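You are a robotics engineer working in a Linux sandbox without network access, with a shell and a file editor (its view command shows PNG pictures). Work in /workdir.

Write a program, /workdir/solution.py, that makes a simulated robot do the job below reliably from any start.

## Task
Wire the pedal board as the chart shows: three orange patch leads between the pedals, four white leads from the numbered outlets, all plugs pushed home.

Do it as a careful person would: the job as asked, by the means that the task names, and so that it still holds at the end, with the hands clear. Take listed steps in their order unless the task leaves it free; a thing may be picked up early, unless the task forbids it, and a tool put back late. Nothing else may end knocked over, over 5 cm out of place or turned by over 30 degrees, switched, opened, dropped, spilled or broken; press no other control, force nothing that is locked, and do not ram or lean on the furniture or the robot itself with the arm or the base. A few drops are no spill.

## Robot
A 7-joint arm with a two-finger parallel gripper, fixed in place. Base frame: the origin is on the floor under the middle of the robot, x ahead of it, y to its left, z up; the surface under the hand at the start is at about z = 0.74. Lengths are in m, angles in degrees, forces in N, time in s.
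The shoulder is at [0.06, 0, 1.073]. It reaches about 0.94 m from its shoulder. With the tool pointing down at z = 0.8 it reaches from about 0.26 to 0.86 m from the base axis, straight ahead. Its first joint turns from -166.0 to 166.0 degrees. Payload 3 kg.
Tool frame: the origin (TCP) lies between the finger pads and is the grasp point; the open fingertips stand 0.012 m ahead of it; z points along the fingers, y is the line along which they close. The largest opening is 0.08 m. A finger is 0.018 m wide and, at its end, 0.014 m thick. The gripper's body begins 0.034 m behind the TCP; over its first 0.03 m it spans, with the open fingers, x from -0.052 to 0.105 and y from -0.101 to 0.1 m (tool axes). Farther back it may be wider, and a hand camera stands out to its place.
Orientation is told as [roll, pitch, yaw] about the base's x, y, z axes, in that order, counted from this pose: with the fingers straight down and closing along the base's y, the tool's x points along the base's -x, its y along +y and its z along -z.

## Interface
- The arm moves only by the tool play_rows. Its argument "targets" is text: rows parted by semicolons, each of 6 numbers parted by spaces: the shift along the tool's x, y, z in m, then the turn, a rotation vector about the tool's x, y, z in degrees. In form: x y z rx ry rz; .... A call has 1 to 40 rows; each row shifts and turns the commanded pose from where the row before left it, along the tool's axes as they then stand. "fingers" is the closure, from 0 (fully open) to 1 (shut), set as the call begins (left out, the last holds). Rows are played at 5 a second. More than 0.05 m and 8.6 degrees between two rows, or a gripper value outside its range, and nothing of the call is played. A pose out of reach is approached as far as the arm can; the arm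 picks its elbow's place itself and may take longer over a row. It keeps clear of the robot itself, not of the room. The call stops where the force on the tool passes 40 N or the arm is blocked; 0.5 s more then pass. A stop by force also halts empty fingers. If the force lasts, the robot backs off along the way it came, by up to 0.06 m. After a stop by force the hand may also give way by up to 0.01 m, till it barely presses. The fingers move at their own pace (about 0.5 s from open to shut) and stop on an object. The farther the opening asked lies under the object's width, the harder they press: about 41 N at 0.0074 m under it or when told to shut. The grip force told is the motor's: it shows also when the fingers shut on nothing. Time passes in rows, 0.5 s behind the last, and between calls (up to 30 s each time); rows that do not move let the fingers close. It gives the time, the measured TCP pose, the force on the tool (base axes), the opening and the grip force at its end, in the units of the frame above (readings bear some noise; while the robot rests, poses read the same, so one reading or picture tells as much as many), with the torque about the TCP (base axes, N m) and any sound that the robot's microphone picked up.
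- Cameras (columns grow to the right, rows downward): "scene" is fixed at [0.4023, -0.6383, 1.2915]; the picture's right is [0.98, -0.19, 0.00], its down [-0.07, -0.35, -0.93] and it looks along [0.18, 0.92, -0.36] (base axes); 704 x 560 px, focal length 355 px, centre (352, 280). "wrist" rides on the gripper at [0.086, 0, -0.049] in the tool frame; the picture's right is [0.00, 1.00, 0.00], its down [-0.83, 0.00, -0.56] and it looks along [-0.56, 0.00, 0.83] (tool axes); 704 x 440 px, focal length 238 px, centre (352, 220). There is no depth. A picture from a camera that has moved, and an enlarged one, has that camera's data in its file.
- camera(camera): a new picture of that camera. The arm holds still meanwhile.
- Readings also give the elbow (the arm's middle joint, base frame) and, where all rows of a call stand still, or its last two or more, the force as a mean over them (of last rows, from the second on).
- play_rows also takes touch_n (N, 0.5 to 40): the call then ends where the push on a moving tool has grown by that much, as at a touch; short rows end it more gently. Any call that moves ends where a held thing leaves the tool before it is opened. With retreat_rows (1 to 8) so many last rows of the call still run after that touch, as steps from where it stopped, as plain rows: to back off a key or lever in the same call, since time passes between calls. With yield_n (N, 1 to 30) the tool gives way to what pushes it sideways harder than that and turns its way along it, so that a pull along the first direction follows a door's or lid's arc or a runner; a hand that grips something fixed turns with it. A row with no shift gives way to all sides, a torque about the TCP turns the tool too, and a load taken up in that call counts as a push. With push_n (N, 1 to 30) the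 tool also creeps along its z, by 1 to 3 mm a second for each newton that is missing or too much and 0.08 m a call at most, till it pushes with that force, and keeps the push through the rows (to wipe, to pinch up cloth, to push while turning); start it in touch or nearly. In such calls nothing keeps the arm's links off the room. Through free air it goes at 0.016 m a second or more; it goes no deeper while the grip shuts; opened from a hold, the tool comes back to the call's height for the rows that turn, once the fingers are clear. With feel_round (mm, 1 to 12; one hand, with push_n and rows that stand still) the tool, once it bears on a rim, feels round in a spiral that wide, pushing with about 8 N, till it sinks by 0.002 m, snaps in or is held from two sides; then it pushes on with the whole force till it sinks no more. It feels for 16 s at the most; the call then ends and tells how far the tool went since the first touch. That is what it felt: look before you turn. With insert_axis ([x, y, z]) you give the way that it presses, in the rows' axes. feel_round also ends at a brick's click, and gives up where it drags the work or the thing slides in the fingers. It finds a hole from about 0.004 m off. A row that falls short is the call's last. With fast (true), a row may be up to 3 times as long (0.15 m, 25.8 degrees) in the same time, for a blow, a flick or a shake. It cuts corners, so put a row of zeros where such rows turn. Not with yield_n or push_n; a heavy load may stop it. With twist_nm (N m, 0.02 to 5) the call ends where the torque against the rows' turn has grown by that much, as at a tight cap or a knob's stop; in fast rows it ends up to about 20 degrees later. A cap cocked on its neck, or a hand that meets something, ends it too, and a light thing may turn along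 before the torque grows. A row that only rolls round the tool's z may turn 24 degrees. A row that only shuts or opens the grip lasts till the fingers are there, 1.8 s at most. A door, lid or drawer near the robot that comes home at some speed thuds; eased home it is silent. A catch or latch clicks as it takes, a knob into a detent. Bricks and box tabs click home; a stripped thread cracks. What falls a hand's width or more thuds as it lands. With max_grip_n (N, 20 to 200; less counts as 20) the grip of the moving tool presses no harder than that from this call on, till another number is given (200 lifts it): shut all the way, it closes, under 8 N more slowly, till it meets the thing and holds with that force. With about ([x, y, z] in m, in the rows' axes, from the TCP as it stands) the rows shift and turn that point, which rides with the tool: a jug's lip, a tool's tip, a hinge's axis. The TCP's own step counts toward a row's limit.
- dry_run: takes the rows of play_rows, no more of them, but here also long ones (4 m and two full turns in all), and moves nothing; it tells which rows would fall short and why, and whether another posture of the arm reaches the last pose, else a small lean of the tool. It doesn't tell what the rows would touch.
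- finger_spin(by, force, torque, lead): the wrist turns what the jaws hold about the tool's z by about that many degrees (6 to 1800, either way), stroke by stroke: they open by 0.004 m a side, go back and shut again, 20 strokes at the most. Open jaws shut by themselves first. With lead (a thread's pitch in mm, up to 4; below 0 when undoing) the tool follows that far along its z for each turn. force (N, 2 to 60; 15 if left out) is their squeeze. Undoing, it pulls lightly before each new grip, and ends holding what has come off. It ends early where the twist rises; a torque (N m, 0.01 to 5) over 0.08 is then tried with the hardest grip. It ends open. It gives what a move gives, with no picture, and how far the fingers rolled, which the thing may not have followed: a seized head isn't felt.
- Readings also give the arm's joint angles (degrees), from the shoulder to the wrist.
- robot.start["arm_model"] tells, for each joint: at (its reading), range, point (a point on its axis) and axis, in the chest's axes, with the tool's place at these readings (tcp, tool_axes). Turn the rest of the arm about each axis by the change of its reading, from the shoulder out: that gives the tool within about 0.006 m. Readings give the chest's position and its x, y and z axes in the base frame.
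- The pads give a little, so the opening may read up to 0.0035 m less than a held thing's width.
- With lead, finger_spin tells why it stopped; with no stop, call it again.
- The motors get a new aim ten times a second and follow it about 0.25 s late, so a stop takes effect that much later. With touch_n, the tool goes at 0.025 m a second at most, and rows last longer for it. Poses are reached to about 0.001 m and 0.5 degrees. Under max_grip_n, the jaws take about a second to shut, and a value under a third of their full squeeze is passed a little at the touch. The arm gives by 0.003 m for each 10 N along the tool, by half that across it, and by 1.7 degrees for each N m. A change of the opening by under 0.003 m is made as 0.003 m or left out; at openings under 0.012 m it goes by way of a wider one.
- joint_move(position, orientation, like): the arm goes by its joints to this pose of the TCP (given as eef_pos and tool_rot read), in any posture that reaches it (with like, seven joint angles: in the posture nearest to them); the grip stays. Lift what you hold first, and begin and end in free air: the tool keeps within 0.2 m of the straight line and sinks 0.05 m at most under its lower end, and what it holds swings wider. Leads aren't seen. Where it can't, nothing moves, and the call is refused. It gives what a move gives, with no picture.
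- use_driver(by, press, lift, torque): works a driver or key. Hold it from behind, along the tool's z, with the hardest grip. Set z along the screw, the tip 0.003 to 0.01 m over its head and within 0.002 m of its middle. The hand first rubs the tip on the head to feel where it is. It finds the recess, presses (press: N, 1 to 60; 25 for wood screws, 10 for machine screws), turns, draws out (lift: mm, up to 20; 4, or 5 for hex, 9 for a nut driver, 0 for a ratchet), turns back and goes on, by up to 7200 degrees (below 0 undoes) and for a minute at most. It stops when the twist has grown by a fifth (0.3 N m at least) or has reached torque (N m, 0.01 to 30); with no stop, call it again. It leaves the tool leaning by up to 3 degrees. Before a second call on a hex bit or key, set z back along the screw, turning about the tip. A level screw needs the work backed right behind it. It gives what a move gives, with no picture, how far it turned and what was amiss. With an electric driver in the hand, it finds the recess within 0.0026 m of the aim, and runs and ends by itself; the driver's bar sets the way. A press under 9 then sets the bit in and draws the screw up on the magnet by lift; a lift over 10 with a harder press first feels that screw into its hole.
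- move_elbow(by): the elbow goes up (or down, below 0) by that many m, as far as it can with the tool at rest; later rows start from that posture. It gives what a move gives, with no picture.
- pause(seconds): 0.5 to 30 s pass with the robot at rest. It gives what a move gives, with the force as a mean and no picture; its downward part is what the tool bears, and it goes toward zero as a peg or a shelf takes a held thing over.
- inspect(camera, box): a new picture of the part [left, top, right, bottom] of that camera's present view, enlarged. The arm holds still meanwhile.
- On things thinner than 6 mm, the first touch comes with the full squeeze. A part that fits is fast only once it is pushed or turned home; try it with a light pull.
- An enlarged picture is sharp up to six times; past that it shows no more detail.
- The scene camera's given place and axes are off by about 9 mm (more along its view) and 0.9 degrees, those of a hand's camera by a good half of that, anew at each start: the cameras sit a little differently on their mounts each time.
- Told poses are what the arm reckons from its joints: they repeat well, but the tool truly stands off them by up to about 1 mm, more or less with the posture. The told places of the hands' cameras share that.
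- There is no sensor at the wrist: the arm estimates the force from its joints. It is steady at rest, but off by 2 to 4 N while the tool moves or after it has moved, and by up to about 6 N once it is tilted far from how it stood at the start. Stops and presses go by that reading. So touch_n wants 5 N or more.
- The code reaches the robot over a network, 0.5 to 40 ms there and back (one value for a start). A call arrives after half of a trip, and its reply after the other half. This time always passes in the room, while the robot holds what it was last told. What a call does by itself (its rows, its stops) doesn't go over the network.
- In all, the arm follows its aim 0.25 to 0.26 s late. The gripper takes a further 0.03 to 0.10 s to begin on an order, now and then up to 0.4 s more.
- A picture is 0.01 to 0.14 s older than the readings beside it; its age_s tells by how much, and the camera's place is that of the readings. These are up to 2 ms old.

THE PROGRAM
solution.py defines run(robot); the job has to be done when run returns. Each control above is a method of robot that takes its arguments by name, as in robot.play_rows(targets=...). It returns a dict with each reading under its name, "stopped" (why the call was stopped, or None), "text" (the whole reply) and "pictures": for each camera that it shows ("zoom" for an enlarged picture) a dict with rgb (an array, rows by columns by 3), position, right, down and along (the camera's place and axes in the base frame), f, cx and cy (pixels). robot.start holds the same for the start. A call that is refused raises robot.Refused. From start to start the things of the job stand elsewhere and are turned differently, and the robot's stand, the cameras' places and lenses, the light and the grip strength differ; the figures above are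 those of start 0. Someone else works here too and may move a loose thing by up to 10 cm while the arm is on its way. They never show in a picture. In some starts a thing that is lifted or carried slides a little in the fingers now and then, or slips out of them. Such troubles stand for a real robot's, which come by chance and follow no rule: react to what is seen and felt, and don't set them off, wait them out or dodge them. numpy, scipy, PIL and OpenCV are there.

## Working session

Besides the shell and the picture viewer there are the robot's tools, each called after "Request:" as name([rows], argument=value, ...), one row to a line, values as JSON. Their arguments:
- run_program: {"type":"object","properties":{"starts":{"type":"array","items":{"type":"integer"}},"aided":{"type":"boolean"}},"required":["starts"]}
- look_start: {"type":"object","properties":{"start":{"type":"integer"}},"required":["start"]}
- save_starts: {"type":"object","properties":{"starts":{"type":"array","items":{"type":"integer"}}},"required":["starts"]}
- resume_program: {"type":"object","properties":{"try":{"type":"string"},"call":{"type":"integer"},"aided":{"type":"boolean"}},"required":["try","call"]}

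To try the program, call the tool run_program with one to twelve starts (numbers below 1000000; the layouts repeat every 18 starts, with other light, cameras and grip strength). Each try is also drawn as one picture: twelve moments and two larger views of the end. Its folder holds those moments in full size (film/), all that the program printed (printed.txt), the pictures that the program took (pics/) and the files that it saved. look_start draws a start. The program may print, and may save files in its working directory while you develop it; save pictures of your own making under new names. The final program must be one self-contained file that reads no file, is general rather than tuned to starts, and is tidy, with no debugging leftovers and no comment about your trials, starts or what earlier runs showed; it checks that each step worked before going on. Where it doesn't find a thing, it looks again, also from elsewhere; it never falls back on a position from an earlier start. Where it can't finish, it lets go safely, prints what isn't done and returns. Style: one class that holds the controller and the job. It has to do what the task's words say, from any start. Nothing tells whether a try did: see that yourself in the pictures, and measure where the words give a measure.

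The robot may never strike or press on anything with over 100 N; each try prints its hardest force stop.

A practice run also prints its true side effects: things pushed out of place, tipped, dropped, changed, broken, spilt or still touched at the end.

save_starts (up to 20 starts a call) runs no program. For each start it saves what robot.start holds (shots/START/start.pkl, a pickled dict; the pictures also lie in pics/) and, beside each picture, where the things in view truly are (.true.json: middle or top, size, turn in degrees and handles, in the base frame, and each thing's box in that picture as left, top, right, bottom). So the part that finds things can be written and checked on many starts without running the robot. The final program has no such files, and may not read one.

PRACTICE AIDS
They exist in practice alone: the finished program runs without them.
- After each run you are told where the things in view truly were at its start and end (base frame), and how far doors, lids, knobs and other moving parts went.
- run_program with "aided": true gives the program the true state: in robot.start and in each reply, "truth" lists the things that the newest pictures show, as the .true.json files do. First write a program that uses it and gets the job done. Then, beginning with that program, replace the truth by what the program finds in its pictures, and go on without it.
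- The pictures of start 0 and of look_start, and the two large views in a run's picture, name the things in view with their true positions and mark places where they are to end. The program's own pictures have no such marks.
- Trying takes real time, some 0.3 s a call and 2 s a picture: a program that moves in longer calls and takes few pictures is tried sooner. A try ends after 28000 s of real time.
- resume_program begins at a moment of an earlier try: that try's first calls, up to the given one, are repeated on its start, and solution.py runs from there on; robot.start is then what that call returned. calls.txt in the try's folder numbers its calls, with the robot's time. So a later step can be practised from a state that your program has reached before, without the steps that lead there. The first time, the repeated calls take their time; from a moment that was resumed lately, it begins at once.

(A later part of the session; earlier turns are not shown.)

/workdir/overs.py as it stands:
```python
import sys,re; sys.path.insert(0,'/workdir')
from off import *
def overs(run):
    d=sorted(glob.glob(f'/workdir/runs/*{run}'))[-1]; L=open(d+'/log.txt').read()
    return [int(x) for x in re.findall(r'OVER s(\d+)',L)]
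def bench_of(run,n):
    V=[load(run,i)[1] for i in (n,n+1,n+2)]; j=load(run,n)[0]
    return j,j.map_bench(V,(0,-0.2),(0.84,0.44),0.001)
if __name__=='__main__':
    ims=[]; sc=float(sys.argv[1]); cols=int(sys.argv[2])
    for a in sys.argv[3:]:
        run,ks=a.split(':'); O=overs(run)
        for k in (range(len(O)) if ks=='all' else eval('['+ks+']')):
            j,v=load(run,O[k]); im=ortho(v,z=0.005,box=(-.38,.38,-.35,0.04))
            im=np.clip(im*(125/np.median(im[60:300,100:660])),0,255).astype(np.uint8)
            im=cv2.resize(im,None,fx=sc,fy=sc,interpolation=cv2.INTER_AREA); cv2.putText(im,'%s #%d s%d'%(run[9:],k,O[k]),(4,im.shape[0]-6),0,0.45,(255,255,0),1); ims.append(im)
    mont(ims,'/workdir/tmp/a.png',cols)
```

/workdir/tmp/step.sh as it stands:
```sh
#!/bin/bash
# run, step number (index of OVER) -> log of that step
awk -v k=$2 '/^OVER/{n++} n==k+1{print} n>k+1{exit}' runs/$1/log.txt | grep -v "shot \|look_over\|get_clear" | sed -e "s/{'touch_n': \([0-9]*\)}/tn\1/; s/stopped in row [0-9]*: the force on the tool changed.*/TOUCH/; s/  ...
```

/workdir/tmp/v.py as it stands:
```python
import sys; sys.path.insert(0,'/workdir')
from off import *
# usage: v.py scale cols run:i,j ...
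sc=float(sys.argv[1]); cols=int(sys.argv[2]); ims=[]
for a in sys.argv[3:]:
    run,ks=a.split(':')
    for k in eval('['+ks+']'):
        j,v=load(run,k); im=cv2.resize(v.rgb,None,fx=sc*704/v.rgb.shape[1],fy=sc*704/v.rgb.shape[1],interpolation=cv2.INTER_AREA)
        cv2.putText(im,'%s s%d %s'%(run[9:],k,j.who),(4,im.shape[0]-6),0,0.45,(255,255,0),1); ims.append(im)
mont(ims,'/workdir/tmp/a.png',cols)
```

```bash
cd /workdir && for k in 9 11 15 18 19; do tmp/step.sh 020_start112 $k | cut -c1-200 | grep -v OVER; done; python3 overs.py 0.46 4 020_start112:9,11,14,15,17,18,20,21,23,24,27,28
```

```text
STEP take po(95,-113,5.5|-62 m0.89) -> 8 cost 2.1 s75 cpu 11.2
 [look_close] t405 n6 at [ 94.7 -43.4 129.7] err [-0.5 -0.4 -0.7] 0.1 F [1. 0. 0.] gap 15.8
 close po(94,-114,5.5|-62 m0.99)
 plan cost 2.4 lean 0 skew -0 slide 0 open 19 back 12 ENTRY [ 5. -0.]
 [take] t409 n9 at [ 91.8 -114.8 77.4] err [-0.7 -0.2 0.1] 0.4 F [ 1. 1. -0.] gap 18.7
 lying po(94,-113,9.1|-62,-22 m0.57)
 plan cost 2.9 lean -12 skew 0 slide 0 open 19 back 12 ENTRY [ 5. -0.]
 [land] t412 n3 at [ 98. -112.4 77.6] err [-0.5 0.4 -0.3] 0.2 F [ 1. 1. -1.] gap 1.3
 [land] t413 n2 at [ 98. -112. 61.] err [-0.5 0.9 -1. ] 0.3 F [1. 2. 0.] gap 1.3
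 [land] t415 n1 at [ 98.1 -112.9 31.8] err [-0.4 -0.1 -0.1] 0.3 F [ 1. -0. -1.] gap 1.3 tn9
 [land] t416 n1 at [ 92.7 -113.2 31.7] err [-0.9 -0.3 -0.2] 0.2 F [ 1. 1. -1.] gap 1.3 tn9
 [land] t417 n1 at [ 92.9 -113.2 31.6] err [-0.6 -0.4 -0.3] 0.5 F [ 0. 0. -0.] gap 19.3
 [land] t418 n1 at [ 93.1 -112.7 24.6] err [-0.4 0.1 6.7] 0.4 F [ 0. -0. 0.] gap 19.3 tn9 TOUCH
 [grip] t419 n1 at [ 93.2 -112.6 25.1] err [-0.3 0.3 0.5] 0.5 F [-0. -0. 1.] gap 2.5
 [take] t420 n1 at [ 93.1 -112.9 24.8] err [-0.4 -0. 0.2] 0.4 F [-0. -1. 2.] gap 18.4
 [rise] t423 n2 at [ 93.2 -112.9 99.7] err [-0.3 -0. -0.3] 0.4 F [ 1. 1. -1.] gap 18.6 tn6
 [rise] t424 n2 at [ 93.1 -112.8 99.6] err [-0.4 0.1 -0.4] 0.4 F [ 1. 1. -0.] gap 18.6
 take None gap 18.6
RESULT 8 False t 424 real 1669
STEP take po(92,-104,5.5|-61 m0.97) -> 8 cost 6.2 s89 cpu 3.7
 [look_close] t512 n6 at [ 52. -34.3 129.4] err [ 0.2 -0.4 -1. ] 0.4 F [1. 2. 0.] gap 15.9
 close po(97,-108,5.5|-60 m1.00)
 plan cost 1.9 lean 0 skew -0 slide 0 open 19 back 12 ENTRY [ 5. -0.]
 [take] t517 n9 at [ 95.4 -108.6 77. ] err [ 0.6 -0. -0.3] 0.4 F [1. 2. 1.] gap 18.9
 lying po(91,-107,20.4|-60,-6 m0.49)
 plan cost 2.1 lean -6 skew 0 slide 0 open 19 back 12 ENTRY [10. -0.]
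 [land] t521 n2 at [ 100.7 -107.2 87.2] err [0.2 0.1 0.1] 0.3 F [1. 1. 0.] gap 1.6
 [land] t522 n2 at [ 100.7 -107.7 65. ] err [ 0.3 -0.3 -0.1] 0.3 F [ 1. 1. -0.] gap 1.6
 [land] t524 n1 at [ 101.1 -107.3 41.1] err [0.6 0. 0. ] 0.3 F [1. 0. 0.] gap 1.6 tn9
 [land] t525 n1 at [ 90.8 -107.6 40.5] err [ 0.4 -0.3 -0.6] 0.3 F [ 1. 1. -0.] gap 1.6 tn9
 [land] t526 n1 at [ 90.7 -107.8 40.6] err [ 0.2 -0.4 -0.5] 0.3 F [ 1. 0. -0.] gap 18.6
 [land] t527 n1 at [ 91.1 -107.6 26.6] err [ 0.7 -0.3 -0.5] 0.3 F [2. 1. 1.] gap 18.7 tn9
 [grip] t528 n1 at [ 91. -107.7 26.8] err [ 0.6 -0.3 -0.3] 0.3 F [2. 0. 1.] gap 3.3
 [take] t528 n1 at [ 91. -107.9 26.8] err [ 0.5 -0.5 -0.3] 0.3 F [ 2. -0. 0.] gap 19.2
 [rise] t532 n2 at [ 91.3 -107.8 99.2] err [ 0.8 -0.4 -0.8] 0.3 F [ 1. 1. -1.] gap 19.3 tn6
 [rise] t533 n2 at [ 91.2 -107.7 99. ] err [ 0.7 -0.3 -1. ] 0.3 F [ 1. 1. -0.] gap 19.3
 take None gap 19.3
RESULT 8 False t 533 real 2198
STEP take po(92,-106,5.5|-62 m0.91) -> 8 cost 8.0 s114 cpu 2.1
 [look_close] t644 n6 at [ 51.9 -35.2 129.8] err [-0.3 0.4 -0.6] 0.0 F [ 2. -0. -1.] gap 14.4
 close po(91,-109,5.5|-61 m0.93)
 plan cost 2.0 lean 6 skew -0 slide 0 open 19 back 12 ENTRY [ 5. -0.]
 [take] t648 n9 at [ 88.2 -109.9 77.9] err [-0.7 0.2 -0.3] 0.1 F [ 1. 1. -1.] gap 19.3
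 lying po(88,-107,17.2|-62,-9 m0.45)
 plan cost 2.0 lean -12 skew 0 slide 0 open 19 back 12 ENTRY [ 5. -5.]
 [land] t653 n4 at [ 93. -111.9 84.1] err [ 0. 0.7 -0.8] 0.2 F [ 2. -0. -2.] gap 2.9
 [land] t654 n2 at [ 92.9 -112.6 62.3] err [-0.1 -0. -0.6] 0.1 F [ 2. -0. -1.] gap 2.9
 [land] t656 n1 at [ 92.3 -112.2 38.3] err [-0.8 0.3 -0.6] 0.2 F [1. 1. 1.] gap 2.9 tn9
 [land] t656 n1 at [ 88.2 -107.6 38.5] err [ 0.2 -0.1 -0.4] 0.1 F [ 3. 0. -1.] gap 2.9 tn9
 [land] t657 n1 at [ 87.6 -107.2 38.5] err [-0.5 0.4 -0.4] 0.1 F [ 2. 0. -1.] gap 18.7
 [land] t658 n1 at [ 87.9 -107.2 25.3] err [-0.1 0.3 0.4] 0.2 F [ 2. -0. 4.] gap 18.7 tn9
 [grip] t659 n1 at [ 87.8 -107. 25.3] err [-0.3 0.6 0.4] 0.3 F [1. 1. 3.] gap 3.4
 [take] t660 n1 at [ 87.3 -107.2 25.2] err [-0.7 0.4 0.3] 0.3 F [1. 0. 3.] gap 19.3
 [rise] t664 n2 at [ 87.6 -107.6 99.7] err [-0.4 -0.1 -0.3] 0.3 F [ 2. 1. -1.] gap 19.5 tn6
 [rise] t665 n2 at [ 87.7 -107.5 99.6] err [-0.3 0.1 -0.4] 0.3 F [ 2. 1. -1.] gap 19.5
 take None gap 19.5
RESULT 8 False t 665 real 2835
STEP take po(90,-109,5.5|-59 m0.78) -> 8 cost 8.0 s132 cpu 2.5
 [look_close] t747 n7 at [ 50. -38.7 130.2] err [ 0.4 -0.5 -0.2] 0.1 F [ 1. -0. -1.] gap 13.9
 close po(88,-109,5.5|-60 m0.96)
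 plan cost 2.3 lean 6 skew 0 slide 0 open 19 back 12 ENTRY [ 5. -0.]
 [take] t752 n9 at [ 86.2 -109.9 78. ] err [ 0.3 0.4 -0.2] 0.1 F [ 1. 1. -0.] gap 18.9
 lying po(87,-108,8.0|-62,-18 m0.52)
 plan cost 2.2 lean -12 skew 0 slide 0 open 19 back 12 ENTRY [ 5. -0.]
 [land] t755 n4 at [ 92.2 -107.9 76.6] err [0.6 0.2 0.2] 0.2 F [ 2. 2. -0.] gap 1.6
 [land] t756 n2 at [ 92. -107.7 61.8] err [ 0.5 0.5 -0.2] 0.3 F [ 1. -0. -2.] gap 1.6
 [land] t758 n1 at [ 91.8 -108.1 30.2] err [ 0.2 0. -0.2] 0.3 F [ 1. -0. -1.] gap 1.6 tn9
 [land] t759 n1 at [ 86.8 -107.4 29.8] err [ 0.2 0.7 -0.6] 0.2 F [ 2. -0. -0.] gap 1.6 tn9
 [land] t760 n1 at [ 86.7 -107.6 29.7] err [ 0.2 0.5 -0.7] 0.3 F [ 1. -1. -0.] gap 18.6
 [land] t761 n1 at [ 87.4 -107.3 24.6] err [0.9 0.8 8.2] 0.2 F [ 1. -0. 2.] gap 18.6 tn9 TOUCH
 [rise] t764 n2 at [ 87.1 -108.4 100. ] err [ 0.6 -0.3 0. ] 0.3 F [ 1. 0. -0.] gap 18.7 tn6
 [rise] t765 n2 at [ 87.2 -108.3 99.8] err [ 0.6 -0.2 -0.2] 0.2 F [ 1. 1. -0.] gap 18.7
 take None gap 18.7
RESULT 8 False t 765 real 3249
STEP take po(90,-105,5.5|-62 m0.97) -> 8 cost 10.4 s137 cpu 1.7
 [look_close] t782 n7 at [130.2 -34.4 130.5] err [0.4 0.6 0.1] 0.3 F [ 1. 1. -1.] gap 18.7
 close po(85,-108,5.5|-63 m0.99)
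 plan cost 2.4 lean 6 skew 0 slide 0 open 19 back 12 ENTRY [ 5. -5.]
 [take] t787 n9 at [ 83.2 -108.3 78.3] err [0.5 0.7 0.1] 0.2 F [ 1. 1. -0.] gap 18.7
 lying po(87,-106,10.4|-61,-11 m0.45)
 plan cost 2.7 lean -12 skew 0 slide 0 open 19 back 12 ENTRY [ 5. -5.]
 [land] t791 n4 at [ 92.1 -110.6 78. ] err [ 0. 0.8 -0.2] 0.3 F [ 1. -0. -0.] gap 1.3
 [land] t792 n2 at [ 92.5 -110.7 62.4] err [0.4 0.8 0.4] 0.2 F [ 2. 1. -1.] gap 1.3
 [land] t794 n1 at [ 92.4 -110.9 32.3] err [0.3 0.5 0.1] 0.2 F [ 2. 1. -0.] gap 1.3 tn9
 [land] t794 n1 at [ 87.5 -106.1 31.9] err [ 0.3 0.3 -0.3] 0.2 F [2. 1. 0.] gap 1.3 tn9
 [land] t796 n1 at [ 87.5 -106.3 31.8] err [ 0.4 0.1 -0.4] 0.2 F [ 1. 0. -0.] gap 19.3
 [land] t797 n1 at [ 87.2 -106. 24.9] err [0. 0.5 6.7] 0.3 F [2. 1. 0.] gap 19.3 tn9 TOUCH
 [grip] t798 n1 at [ 87.2 -105.9 25.1] err [0.1 0.5 0.2] 0.3 F [2. 2. 0.] gap 2.7
 [take] t799 n1 at [ 87. -106.3 25.2] err [-0.1 0.2 0.3] 0.4 F [ 1. -1. 4.] gap 18.4
 [rise] t802 n2 at [ 87.7 -106.1 99.5] err [ 0.6 0.3 -0.5] 0.3 F [ 2. 2. -2.] gap 18.6 tn6
 [rise] t803 n2 at [ 87.7 -106. 99.4] err [ 0.6 0.5 -0.6] 0.3 F [ 2. 2. -2.] gap 18.6
 take None gap 18.6
RESULT 8 False t 803 real 3388
```

View /workdir/tmp/a.png

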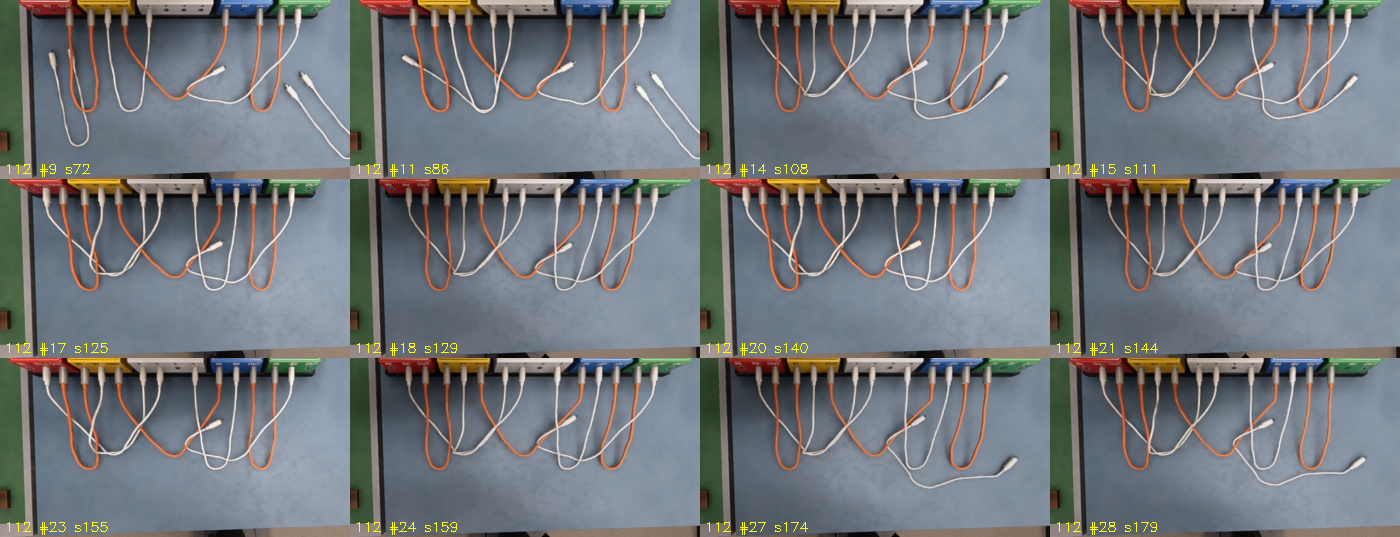

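```bash
cd /workdir && for k in 14 17 20 23 21 22 24 25 27 28; do tmp/step.sh 020_start112 $k | cut -c1-200 | grep -v OVER | grep -E "STEP|tug|lying|plan|take|TOUCH|grip|close" | grep -v "\[take\]" ; done; python3 tmp/v.py 0.6 3 020_start112:75,76,89,90,114,115,132,133,137,138
```

```text
STEP tug po(101,-101,5.5|-59 m0.85) -> 8 cost 7.0 s111 cpu 3.1
 tug cost 5.0 from [ 86. -109. 12.] -18 to [ 107. -165. 12.] 6
 [tug] t617 n9 at [ 85.9 -108.9 72.8] err [-0.6 0.2 0.5] 0.1 F [ 1. 1. -1.] gap 15.8
STEP tug po(90,-104,5.5|-64 m1.00) -> 8 cost 9.0 s128 cpu 1.9
 tug cost 7.5 from [ 66. -117. 14.] -74 to [ 81. -156. 14.] -29
 [tug] t716 n13 at [ 65.1 -117.1 74. ] err [-1. -0.2 0.1] 0.3 F [ 2. 1. -1.] gap 13.3
 [land] t723 n1 at [ 65.6 -116.8 21.4] err [-0.5 0.1 7.5] 0.3 F [2. 0. 2.] gap 13.8 tn9 TOUCH
STEP tug po(88,-103,5.5|-63 m1.00) -> 8 cost 11.0 s143 cpu 2.6
 tug cost 7.3 from [ 66. -114. 14.] -63 to [ 81. -152. 14.] -18
 [tug] t824 n12 at [ 65.3 -113.5 73.5] err [-0.7 0.4 -0.4] 0.3 F [1. 2. 1.] gap 13.7
 [land] t831 n1 at [ 65.5 -112.8 21.4] err [-0.5 1. 7.5] 0.1 F [2. 2. 2.] gap 14.3 tn9 TOUCH
STEP tug po(88,-103,5.5|-63 m1.00) -> 8 cost 13.0 s158 cpu 2.6
 tug cost 7.7 from [ 65. -113. 12.] -63 to [ 106. -158. 12.] -18
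 [tug] t928 n11 at [ 65. -113.8 71.8] err [-0.4 -0.4 -0.5] 0.3 F [ 1. 1. -0.] gap 13.7
 [tug] t937 n1 at [ 65.5 -113.7 12.2] err [ 0.1 -0.3 -0.1] 0.3 F [1. 1. 0.] gap 2.7
 [tug] t940 n7 at [ 105.3 -158.3 22.3] err [-0.3 -0.3 0. ] 0.2 F [-0. 2. -0.] gap 2.7 tn7
 [tug] t941 n1 at [ 105.6 -158.9 16.2] err [ 0.1 -0.9 -0.1] 0.4 F [-0. 1. -1.] gap 2.7
 [tug] t942 n1 at [ 105.6 -158.9 16.3] err [ 0.1 -0.9 0. ] 0.3 F [ 0. 0. -0.] gap 13.7
STEP take po(89,-108,5.5|-60 m0.71) -> 8 cost 7.8 s147 cpu 1.6
 [look_close] t852 n7 at [ 49.5 -37.2 129.8] err [ 0.5 0.8 -0.6] 0.2 F [ 0. 1. -1.] gap 14.3
 close po(88,-109,5.5|-61 m0.96)
 plan cost 3.0 lean 6 skew 0 slide 0 open 19 back 12 ENTRY [ 5. -0.]
 lying po(86,-108,7.7|-61,-18 m0.56)
 plan cost 3.4 lean -12 skew -0 slide 0 open 19 back 12 ENTRY [-0. -5.]
 [land] t866 n1 at [ 88.4 -105.7 24.1] err [-0.2 0.9 7.9] 0.3 F [ 2. -1. 3.] gap 19.3 tn9 TOUCH
 take None gap 19.5
STEP take po(89,-104,5.5|-61 m0.95) -> 8 cost 10.1 s152 cpu 2.2
 [look_close] t887 n7 at [129.4 -32.8 130.5] err [0.1 0.4 0.1] 0.3 F [2. 2. 1.] gap 19.5
 close po(86,-105,5.5|-62 m1.00)
 plan cost 2.1 lean 6 skew 0 slide 0 open 19 back 12 ENTRY [ 5. -5.]
 lying po(86,-104,12.1|-60,-14 m0.51)
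 plan cost 1.9 lean -12 skew 0 slide 0 open 19 back 12 ENTRY [ 5. -5.]
 [land] t902 n1 at [ 86.1 -105.1 25.3] err [ 0. -0.7 5.1] 0.2 F [2. 0. 2.] gap 18.7 tn9 TOUCH
 [grip] t903 n1 at [ 86.1 -105.1 25.4] err [ 0. -0.7 0.1] 0.2 F [1. 1. 1.] gap 3.7
 take None gap 18.7
STEP take po(98,-95,5.5|-59 m0.93) -> 8 cost 6.4 s162 cpu 2.6
 [look_close] t964 n7 at [ 59. -25.5 130.2] err [ 0.5 -0.8 -0.2] 0.1 F [1. 2. 0.] gap 13.7
 close po(92,-98,5.5|-59 m1.00)
 plan cost 2.1 lean 6 skew 0 slide 0 open 19 back 12 ENTRY [ 5. -5.]
 lying po(89,-97,16.2|-59,-11 m0.51)
 plan cost 2.9 lean 3 skew -0 slide 0 open 19 back 12 ENTRY [10. -0.]
 [grip] t980 n1 at [ 86.6 -98.8 23.1] err [-0.7 -0.5 0.2] 0.3 F [1. 1. 1.] gap 2.5
 take None gap 18.6
STEP take po(93,-96,5.5|-61 m0.96) -> 8 cost 10.5 s167 cpu 2.7
 [look_close] t1003 n7 at [133.8 -26. 129.6] err [ 0.3 -0.2 -0.8] 0.3 F [-0. 2. -1.] gap 18.6
 close po(89,-98,5.5|-62 m1.00)
 plan cost 2.1 lean 6 skew -0 slide 0 open 19 back 12 ENTRY [ 5. -5.]
 lying po(90,-98,11.7|-60,-15 m0.52)
 plan cost 3.0 lean -12 skew 12 slide 0 open 23 back 12 ENTRY [ 5. -5.]
 [land] t1017 n1 at [ 89.3 -96.6 24.1] err [-0.1 0.7 4.2] 0.4 F [2. 1. 1.] gap 22.9 tn9 TOUCH
 [grip] t1018 n1 at [ 88.8 -97.3 24.5] err [-0.6 0. 0.4] 0.2 F [1. 2. 2.] gap 4.0
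 take None gap 19.1
STEP take po(96,-96,5.5|-58 m0.90) -> 8 cost 6.2 s177 cpu 4.8
 [look_close] t1071 n7 at [ 56.3 -25.1 130.7] err [0.8 0.2 0.3] 0.5 F [ 1. 2. -1.] gap 19.8
 close po(93,-97,5.5|-58 m0.98)
 plan cost 2.0 lean 6 skew 0 slide 0 open 19 back 12 ENTRY [ 5. -0.]
 lying po(91,-96,10.8|-59,-15 m0.54)
 plan cost 2.8 lean -12 skew 12 slide 0 open 23 back 12 ENTRY [ 5. -0.]
 [land] t1085 n1 at [ 90.6 -96. 24.4] err [0.5 0.1 5.4] 0.2 F [1. 1. 2.] gap 23.4 tn9 TOUCH
 [grip] t1086 n1 at [ 90.2 -95.7 24.1] err [ 0. 0.4 -0.3] 0.2 F [-0. 1. 3.] gap 3.0
 take None gap 19.1
STEP take po(91,-102,5.5|-64 m0.94) -> 8 cost 10.0 s182 cpu 2.7
 [look_close] t1108 n7 at [131.3 -31.4 129.8] err [-0.2 0.3 -0.6] 0.2 F [ 1. 2. -0.] gap 19.1
 close po(90,-102,5.5|-65 m1.00)
 plan cost 2.0 lean 6 skew 0 slide 0 open 19 back 12 ENTRY [-0. -5.]
 lying po(90,-102,7.2|-63,-16 m0.51)
 plan cost 2.3 lean -6 skew 0 slide 0 open 19 back 12 ENTRY [ 5. -0.]
 [grip] t1121 n1 at [ 88.2 -101.8 15. ] err [-0.9 0.3 0.2] 0.4 F [1. 0. 2.] gap 9.5
 take held(-2.5,-0.0,7.8 lean 10.4 m0.00) gap 9.5
```

View /workdir/tmp/a.png

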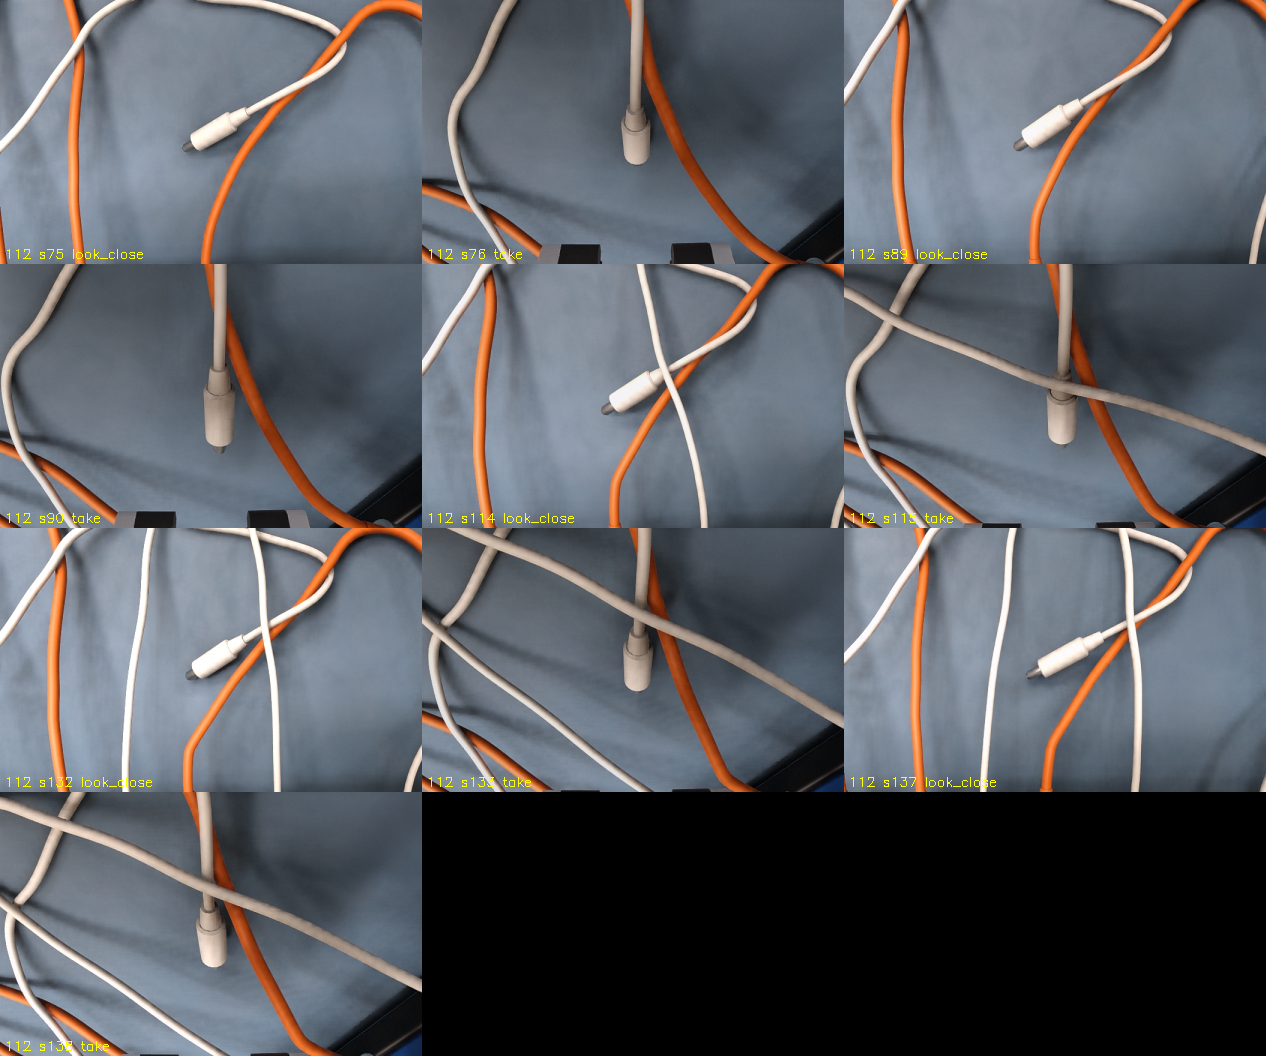

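```bash
cd /workdir && f() { r=$1; shift; for k in "$@"; do echo "== $r #$k"; tmp/step.sh 020_start$r $k | cut -c1-170 | grep -v OVER | grep -E "STEP|tug |lying|plan|  take|TOUCH|grip\]|close|sight|lined|push |seated|pull|stopped" | grep -v "\[look_close\]" | cut -c1-130; done; }; f 107 13 14 15 16 17 18 19 20; f 115 11 14 15 16; f 116 3 13 14 15 17;  python3 overs.py 0.46 4 020_start107:13,14,16,18,20 020_start115:11,14,16 020_start116:3,13,15,17 020_start106:1,14,19,21
```

```text
== 107 #13
STEP tug pa(82,-174,6.5|74 m0.79) -> 12 cost 7.0 s104 cpu 0.0
 tug cost 1.6 from [ 135. -189. 12.] 79 to [ 189. -248. 12.] 55
 [land] t528 n2 at [ 135.1 -187.7 16.7] err [-0.4 1.1 4.4] 0.3 F [-2. 1. 4.] gap 13.8 tn9 TOUCH
== 107 #14
STEP take pa(43,-65,6.5|-1 m0.92) -> 12 cost 3.8 s108 cpu 10.1
 close pa(43,-70,6.5|6 m0.74)
 plan cost 3.6 lean 0 skew 0 slide 0 open 21 back 12 ENTRY [-35. -5.]
 lying pa(43,-71,12.9|5,-14 m0.64)
 plan cost 3.7 lean -12 skew 0 slide 0 open 21 back 12 ENTRY [-30. -20.]
 [grip] t590 n1 at [ 43.6 -71.1 20. ] err [ 0.5 -0.2 -0. ] 0.1 F [1. 2. 2.] gap 5.7
== 107 #15
STEP tug pa(79,-48,6.5|-11 m0.64) -> 12 cost 9.0 s114 cpu 3.7
 tug cost 7.8 from [ 144. -199. 12.] 62 to [ 224. -204. 12.] 43
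 [rise] t629 n2 at [ 222.4 -203. 70.7] err [ -1.3 1.5 -29.3] 0.3 F [-3. 5. 0.] gap 14.2 tn6 TOUCH
 [rise] t631 n1 at [ 221.5 -201. 93.6] err [-2.1 3.5 -6.4] 0.7 F [-2. 5. 2.] gap 14.4 tn6 TOUCH
== 107 #16
STEP take pa(134,-139,6.5|126 m0.84) -> 12 cost 6.2 s117 cpu 0.1
 close pa(135,-140,6.5|126 m0.82)
 plan cost 2.2 lean 0 skew 0 slide 0 open 21 back 51
 lying pa(132,-140,2.9|126,2 m0.43)
 plan cost 2.5 lean 0 skew 0 slide 0 open 21 back 51
 [land] t674 n2 at [ 137. -136.1 25.3] err [ 0.7 1.1 13. ] 0.3 F [-1. 1. 2.] gap 20.5 tn9 TOUCH
== 107 #17
STEP tug pa(135,-147,6.5|118 m0.76) -> 12 cost 11.0 s123 cpu 0.1
 tug cost 7.5 from [ 191. -116. 12.] -67 to [ 265. -198. 12.] -75
 [land] t705 n1 at [ 190.9 -115.8 20.3] err [-0.4 0.5 8. ] 0.5 F [-2. 1. 6.] gap 14.0 tn9 TOUCH
== 107 #18
STEP take pa(139,-147,6.5|114 m0.86) -> 12 cost 12.8 s127 cpu 0.8
 close pa(134,-149,6.5|116 m0.74)
 plan cost 9.9 lean 0 skew 0 slide 11 open 19 back 51
 lying pa(133,-149,6.8|117,-8 m0.50)
 plan cost 8.1 lean -6 skew -0 slide 14 open 19 back 51
 [grip] t751 n1 at [ 136.1 -147.1 16.3] err [2.6 0.9 3.1] 0.6 F [4. 1. 9.] gap 11.8
 [draw_out] t752 n2 at [ 136.4 -146.6 16.3] err [-42.7 -21.3 -1.9] 0.5 F [-2. -1. 8.] gap 11.8 tn6 TOUCH
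 [draw_out] t753 n1 at [ 136.3 -146.5 16.8] err [-42.8 -21.3 -1.4] 0.5 F [-1. 1. 6.] gap 11.8 tn6 TOUCH
 [draw_out] t754 n1 at [ 136.3 -146.6 16.9] err [-42.9 -21.3 -1.3] 0.5 F [-2. 1. 6.] gap 11.8 tn6 TOUCH
== 107 #19
STEP tug pa(134,-147,6.5|115 m0.81) -> 12 cost 13.0 s132 cpu 0.1
 tug cost 7.8 from [ 182. -123. 12.] -65 to [ 256. -205. 12.] -75
 [land] t784 n1 at [ 182.1 -122.6 21. ] err [-0.1 0.8 8.7] 0.2 F [-3. 0. 1.] gap 13.4 tn9 TOUCH
== 107 #20
STEP take pa(127,-145,6.5|115 m0.71) -> 12 cost 11.2 s136 cpu 0.1
 close pa(130,-147,6.5|114 m0.76)
 plan cost 6.0 lean 0 skew 0 slide 0 open 18 back 51
 lying pa(127,-146,6.8|114,-8 m0.51)
 plan cost 4.1 lean -6 skew 0 slide 0 open 18 back 51
 [land] t815 n2 at [ 130.8 -145.5 17.1] err [-0.2 -0.8 3.9] 0.5 F [-1. 1. 3.] gap 17.7 tn9 TOUCH
 [grip] t816 n1 at [ 131. -145.7 17. ] err [-0.1 -1.1 -0.1] 0.5 F [-1. 0. 4.] gap 12.0
 sight held(-4.4,0.6,8.2 lean 2.7 m0.72) [-0.2, 0.3, 0.0]
 sight held(-4.2,0.5,8.2 lean 2.6 m0.71) [-0.2, -0.9, 0.0]
 lined ('held(-4.3,0.5,8.2 lean 2.6 m0.72)', [-0.2, -0.9, 0.0])
 seated 12 2.5
 push True home filled
== 115 #11
STEP take pa(-195,-161,6.5|-1 m0.95) -> 3 cost 2.9 s99 cpu 9.5
 close pa(-196,-162,6.5|-1 m0.95)
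 plan cost 7.3 lean 0 skew 0 slide 0 open 21 back 51
 lying pa(-194,-161,5.4|-4,1 m0.58)
 plan cost 7.3 lean 0 skew 0 slide 0 open 21 back 51
 [grip] t592 n1 at [-193. -162.9 12.8] err [1.4 0.2 0.5] 0.2 F [ 1. -1. 0.] gap 11.7
 sight held(-0.7,1.3,4.2 lean -3.8 m0.68) [-0.1, 1.3, 0.0]
 sight held(1.2,1.5,4.1 lean -1.9 m0.33) None
 sight held(0.8,1.2,4.6 lean -2.1 m0.34) [-0.8, 0.0, 0.0]
 sight held(0.5,1.3,7.0 lean -16.7 m0.48) [-0.3, 0.3, 0.0]
 lined None
== 115 #14
STEP tug pa(-123,-129,6.5|-94 m0.87) -> 3 cost 7.0 s125 cpu 0.1
 tug cost 10.2 from [-257. -121. 12.] 65 to [-336. -198. 12.] 83
 [land] t739 n2 at [-256. -120.4 17.4] err [1. 1.1 5.1] 0.1 F [-2. -0. 1.] gap 13.8 tn9 TOUCH
== 115 #15
STEP tug pa(-116,-128,6.5|-93 m0.89) -> 3 cost 9.0 s129 cpu 0.1
 tug cost 11.7 from [-261. -124. 12.] 101 to [-318. -180. 12.] 104
 [tug] t781 n3 at [-313.9 -174.7 22.9] err [4.5 5.3 0.6] 0.3 F [2. 2. 1.] gap 4.8 tn7 TOUCH
 [rise] t785 n2 at [-312.6 -173.6 75. ] err [ 0.9 1.7 -25. ] 0.4 F [ 1. 3. -0.] gap 13.4 tn6 TOUCH
== 115 #16
STEP take pa(-185,-63,6.5|-32 m0.98) -> 3 cost 8.1 s132 cpu 2.9
 close pa(-184,-62,6.5|-33 m0.91)
 plan cost 4.7 lean 15 skew 12 slide 0 open 25 back 12 ENTRY [-0. -5.]
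 lying pa(-184,-63,5.1|-33,1 m0.56)
 plan cost 4.4 lean 12 skew 24 slide 0 open 31 back 12 ENTRY [-0. -5.]
 [grip] t824 n1 at [-185.6 -66.7 15. ] err [0.1 0.2 1.1] 0.4 F [ 0. -7. 4.] gap 11.2
 sight held(7.9,1.2,8.8 lean 11.7 m0.46) [-0.2, 1.6, 0.0]
 sight held(8.4,1.4,8.5 lean 11.7 m0.50) [-0.2, -0.3, 0.0]
 sight held(8.5,1.0,8.7 lean 11.7 m0.46) [0.0, 0.1, 0.0]
 lined None
== 116 #3
STEP take pa(241,-58,6.5|-25 m0.88) -> 13 cost 6.1 s32 cpu 8.2
 close pa(240,-60,6.5|-24 m0.91)
 plan cost 6.3 lean 3 skew 36 slide 0 open 39 back 12
 lying pa(239,-60,4.7|-25,2 m0.52)
 plan cost 6.3 lean 3 skew 36 slide 0 open 39 back 12
 [grip] t162 n1 at [240.1 -59.3 13.4] err [ 0.3 -0.3 0.7] 0.2 F [ 0. -0. 2.] gap 17.2
== 116 #13
STEP take po(236,-60,5.5|-47 m0.68) -> 14 cost 6.7 s98 cpu 5.9
 close po(234,-62,5.5|-49 m1.00)
 plan cost 6.3 lean 15 skew 36 slide 0 open 37 back 12 ENTRY [-0. -5.]
 lying po(233,-61,7.4|-49,-14 m0.52)
 plan None
== 116 #14
STEP tug po(235,-60,5.5|-48 m0.75) -> 14 cost 7.0 s104 cpu 4.8
 tug cost 4.7 from [ 187. -104. 12.] -48 to [ 171. -140. 12.] -39
 [tug] t568 n1 at [ 187.3 -104.1 12.3] err [ 0.5 -0.4 0. ] 0.3 F [ 1. -0. 2.] gap 3.2 stopped in row 1: the held thing left the to
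== 116 #15
STEP tug po(128,-41,5.5|-19 m1.00) -> 11 cost 7.0 s108 cpu 7.2
 tug cost 3.5 from [114. -85. 12.] -18 to [ 111. -165. 12.] -8
 [land] t605 n1 at [112.1 -85.2 12.2] err [-1.7 -0.3 -0.1] 0.3 F [-0. -2. 3.] gap 14.2 tn9 TOUCH
== 116 #17
STEP tug po(204,-125,5.5|-55 m0.00) -> 14 cost 9.0 s118 cpu 11.9
 tug cost 7.5 from [ 185. -138. 12.] -55 to [ 265. -144. 12.] -10
 [rise] t734 n2 at [ 264.4 -142.1 93.8] err [-0.8 1.6 -6.2] 0.2 F [-2. 2. -1.] gap 13.2 tn6 TOUCH
```

View /workdir/tmp/a.png

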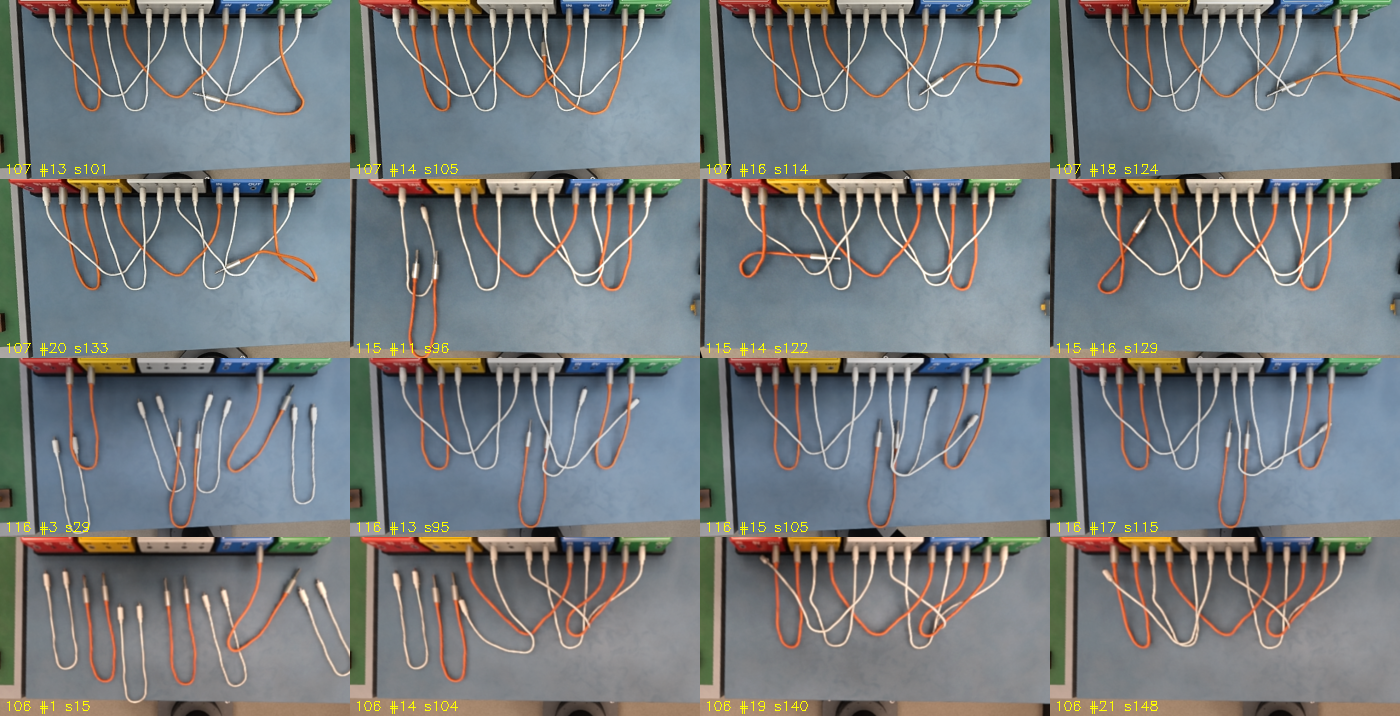

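```bash
cd /workdir && cat ed.py && grep -n "look_down\|get_clear" src/*.py devjob.py | cut -c1-170
```

```text
import glob
def _find(text):
    hits=[p for p in sorted(glob.glob('/workdir/src/[0-9]*.py')) if text in open(p).read()]
    if len(hits)!=1: print('!! MISMATCH',len(hits),repr(text[:70])); return None
    return hits[0]
def sub(old,new):
    p=_find(old)
    if p: s=open(p).read(); open(p,'w').write(s.replace(old,new))
def between(a,b,new):
    p=_find(a)
    if not p: return
    s=open(p).read(); i=s.index(a); j=s.find(b,i+1) if b else len(s)
    if j<0: print('!! NO END',repr(b)); return
    open(p,'w').write(s[:i]+new+s[j:])
src/20_board.py:158:        self.look_down(OVERVIEW, -22, opening=0.02)
src/40_leads.py:256:    def look_down(self, eye, lean, **options):
src/40_leads.py:267:        self.get_clear()
src/40_leads.py:269:            self.look_down(OVERVIEW, -22)
src/40_leads.py:276:            self.look_down(OVERVIEW + aside * ALONG, -22)
src/50_grasp.py:162:        self.look_down(np.array([plug.at[0] + aside, min(plug.at[1], -0.06), 0.2]), -15)
src/50_grasp.py:195:    def get_clear(self):
src/70_job.py:203:            self.get_clear()
src/70_job.py:204:            self.look_down(OVERVIEW, -22, opening=FULL_OPENING)
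devjob.py:30:        s.say('    [%s] t%.0f n%d'%(caller(('move','ease','<genexpr>','travel','set_opening','play','carry','look_down')),r['time'],len(rows)),'at',(p*1e3).r
```

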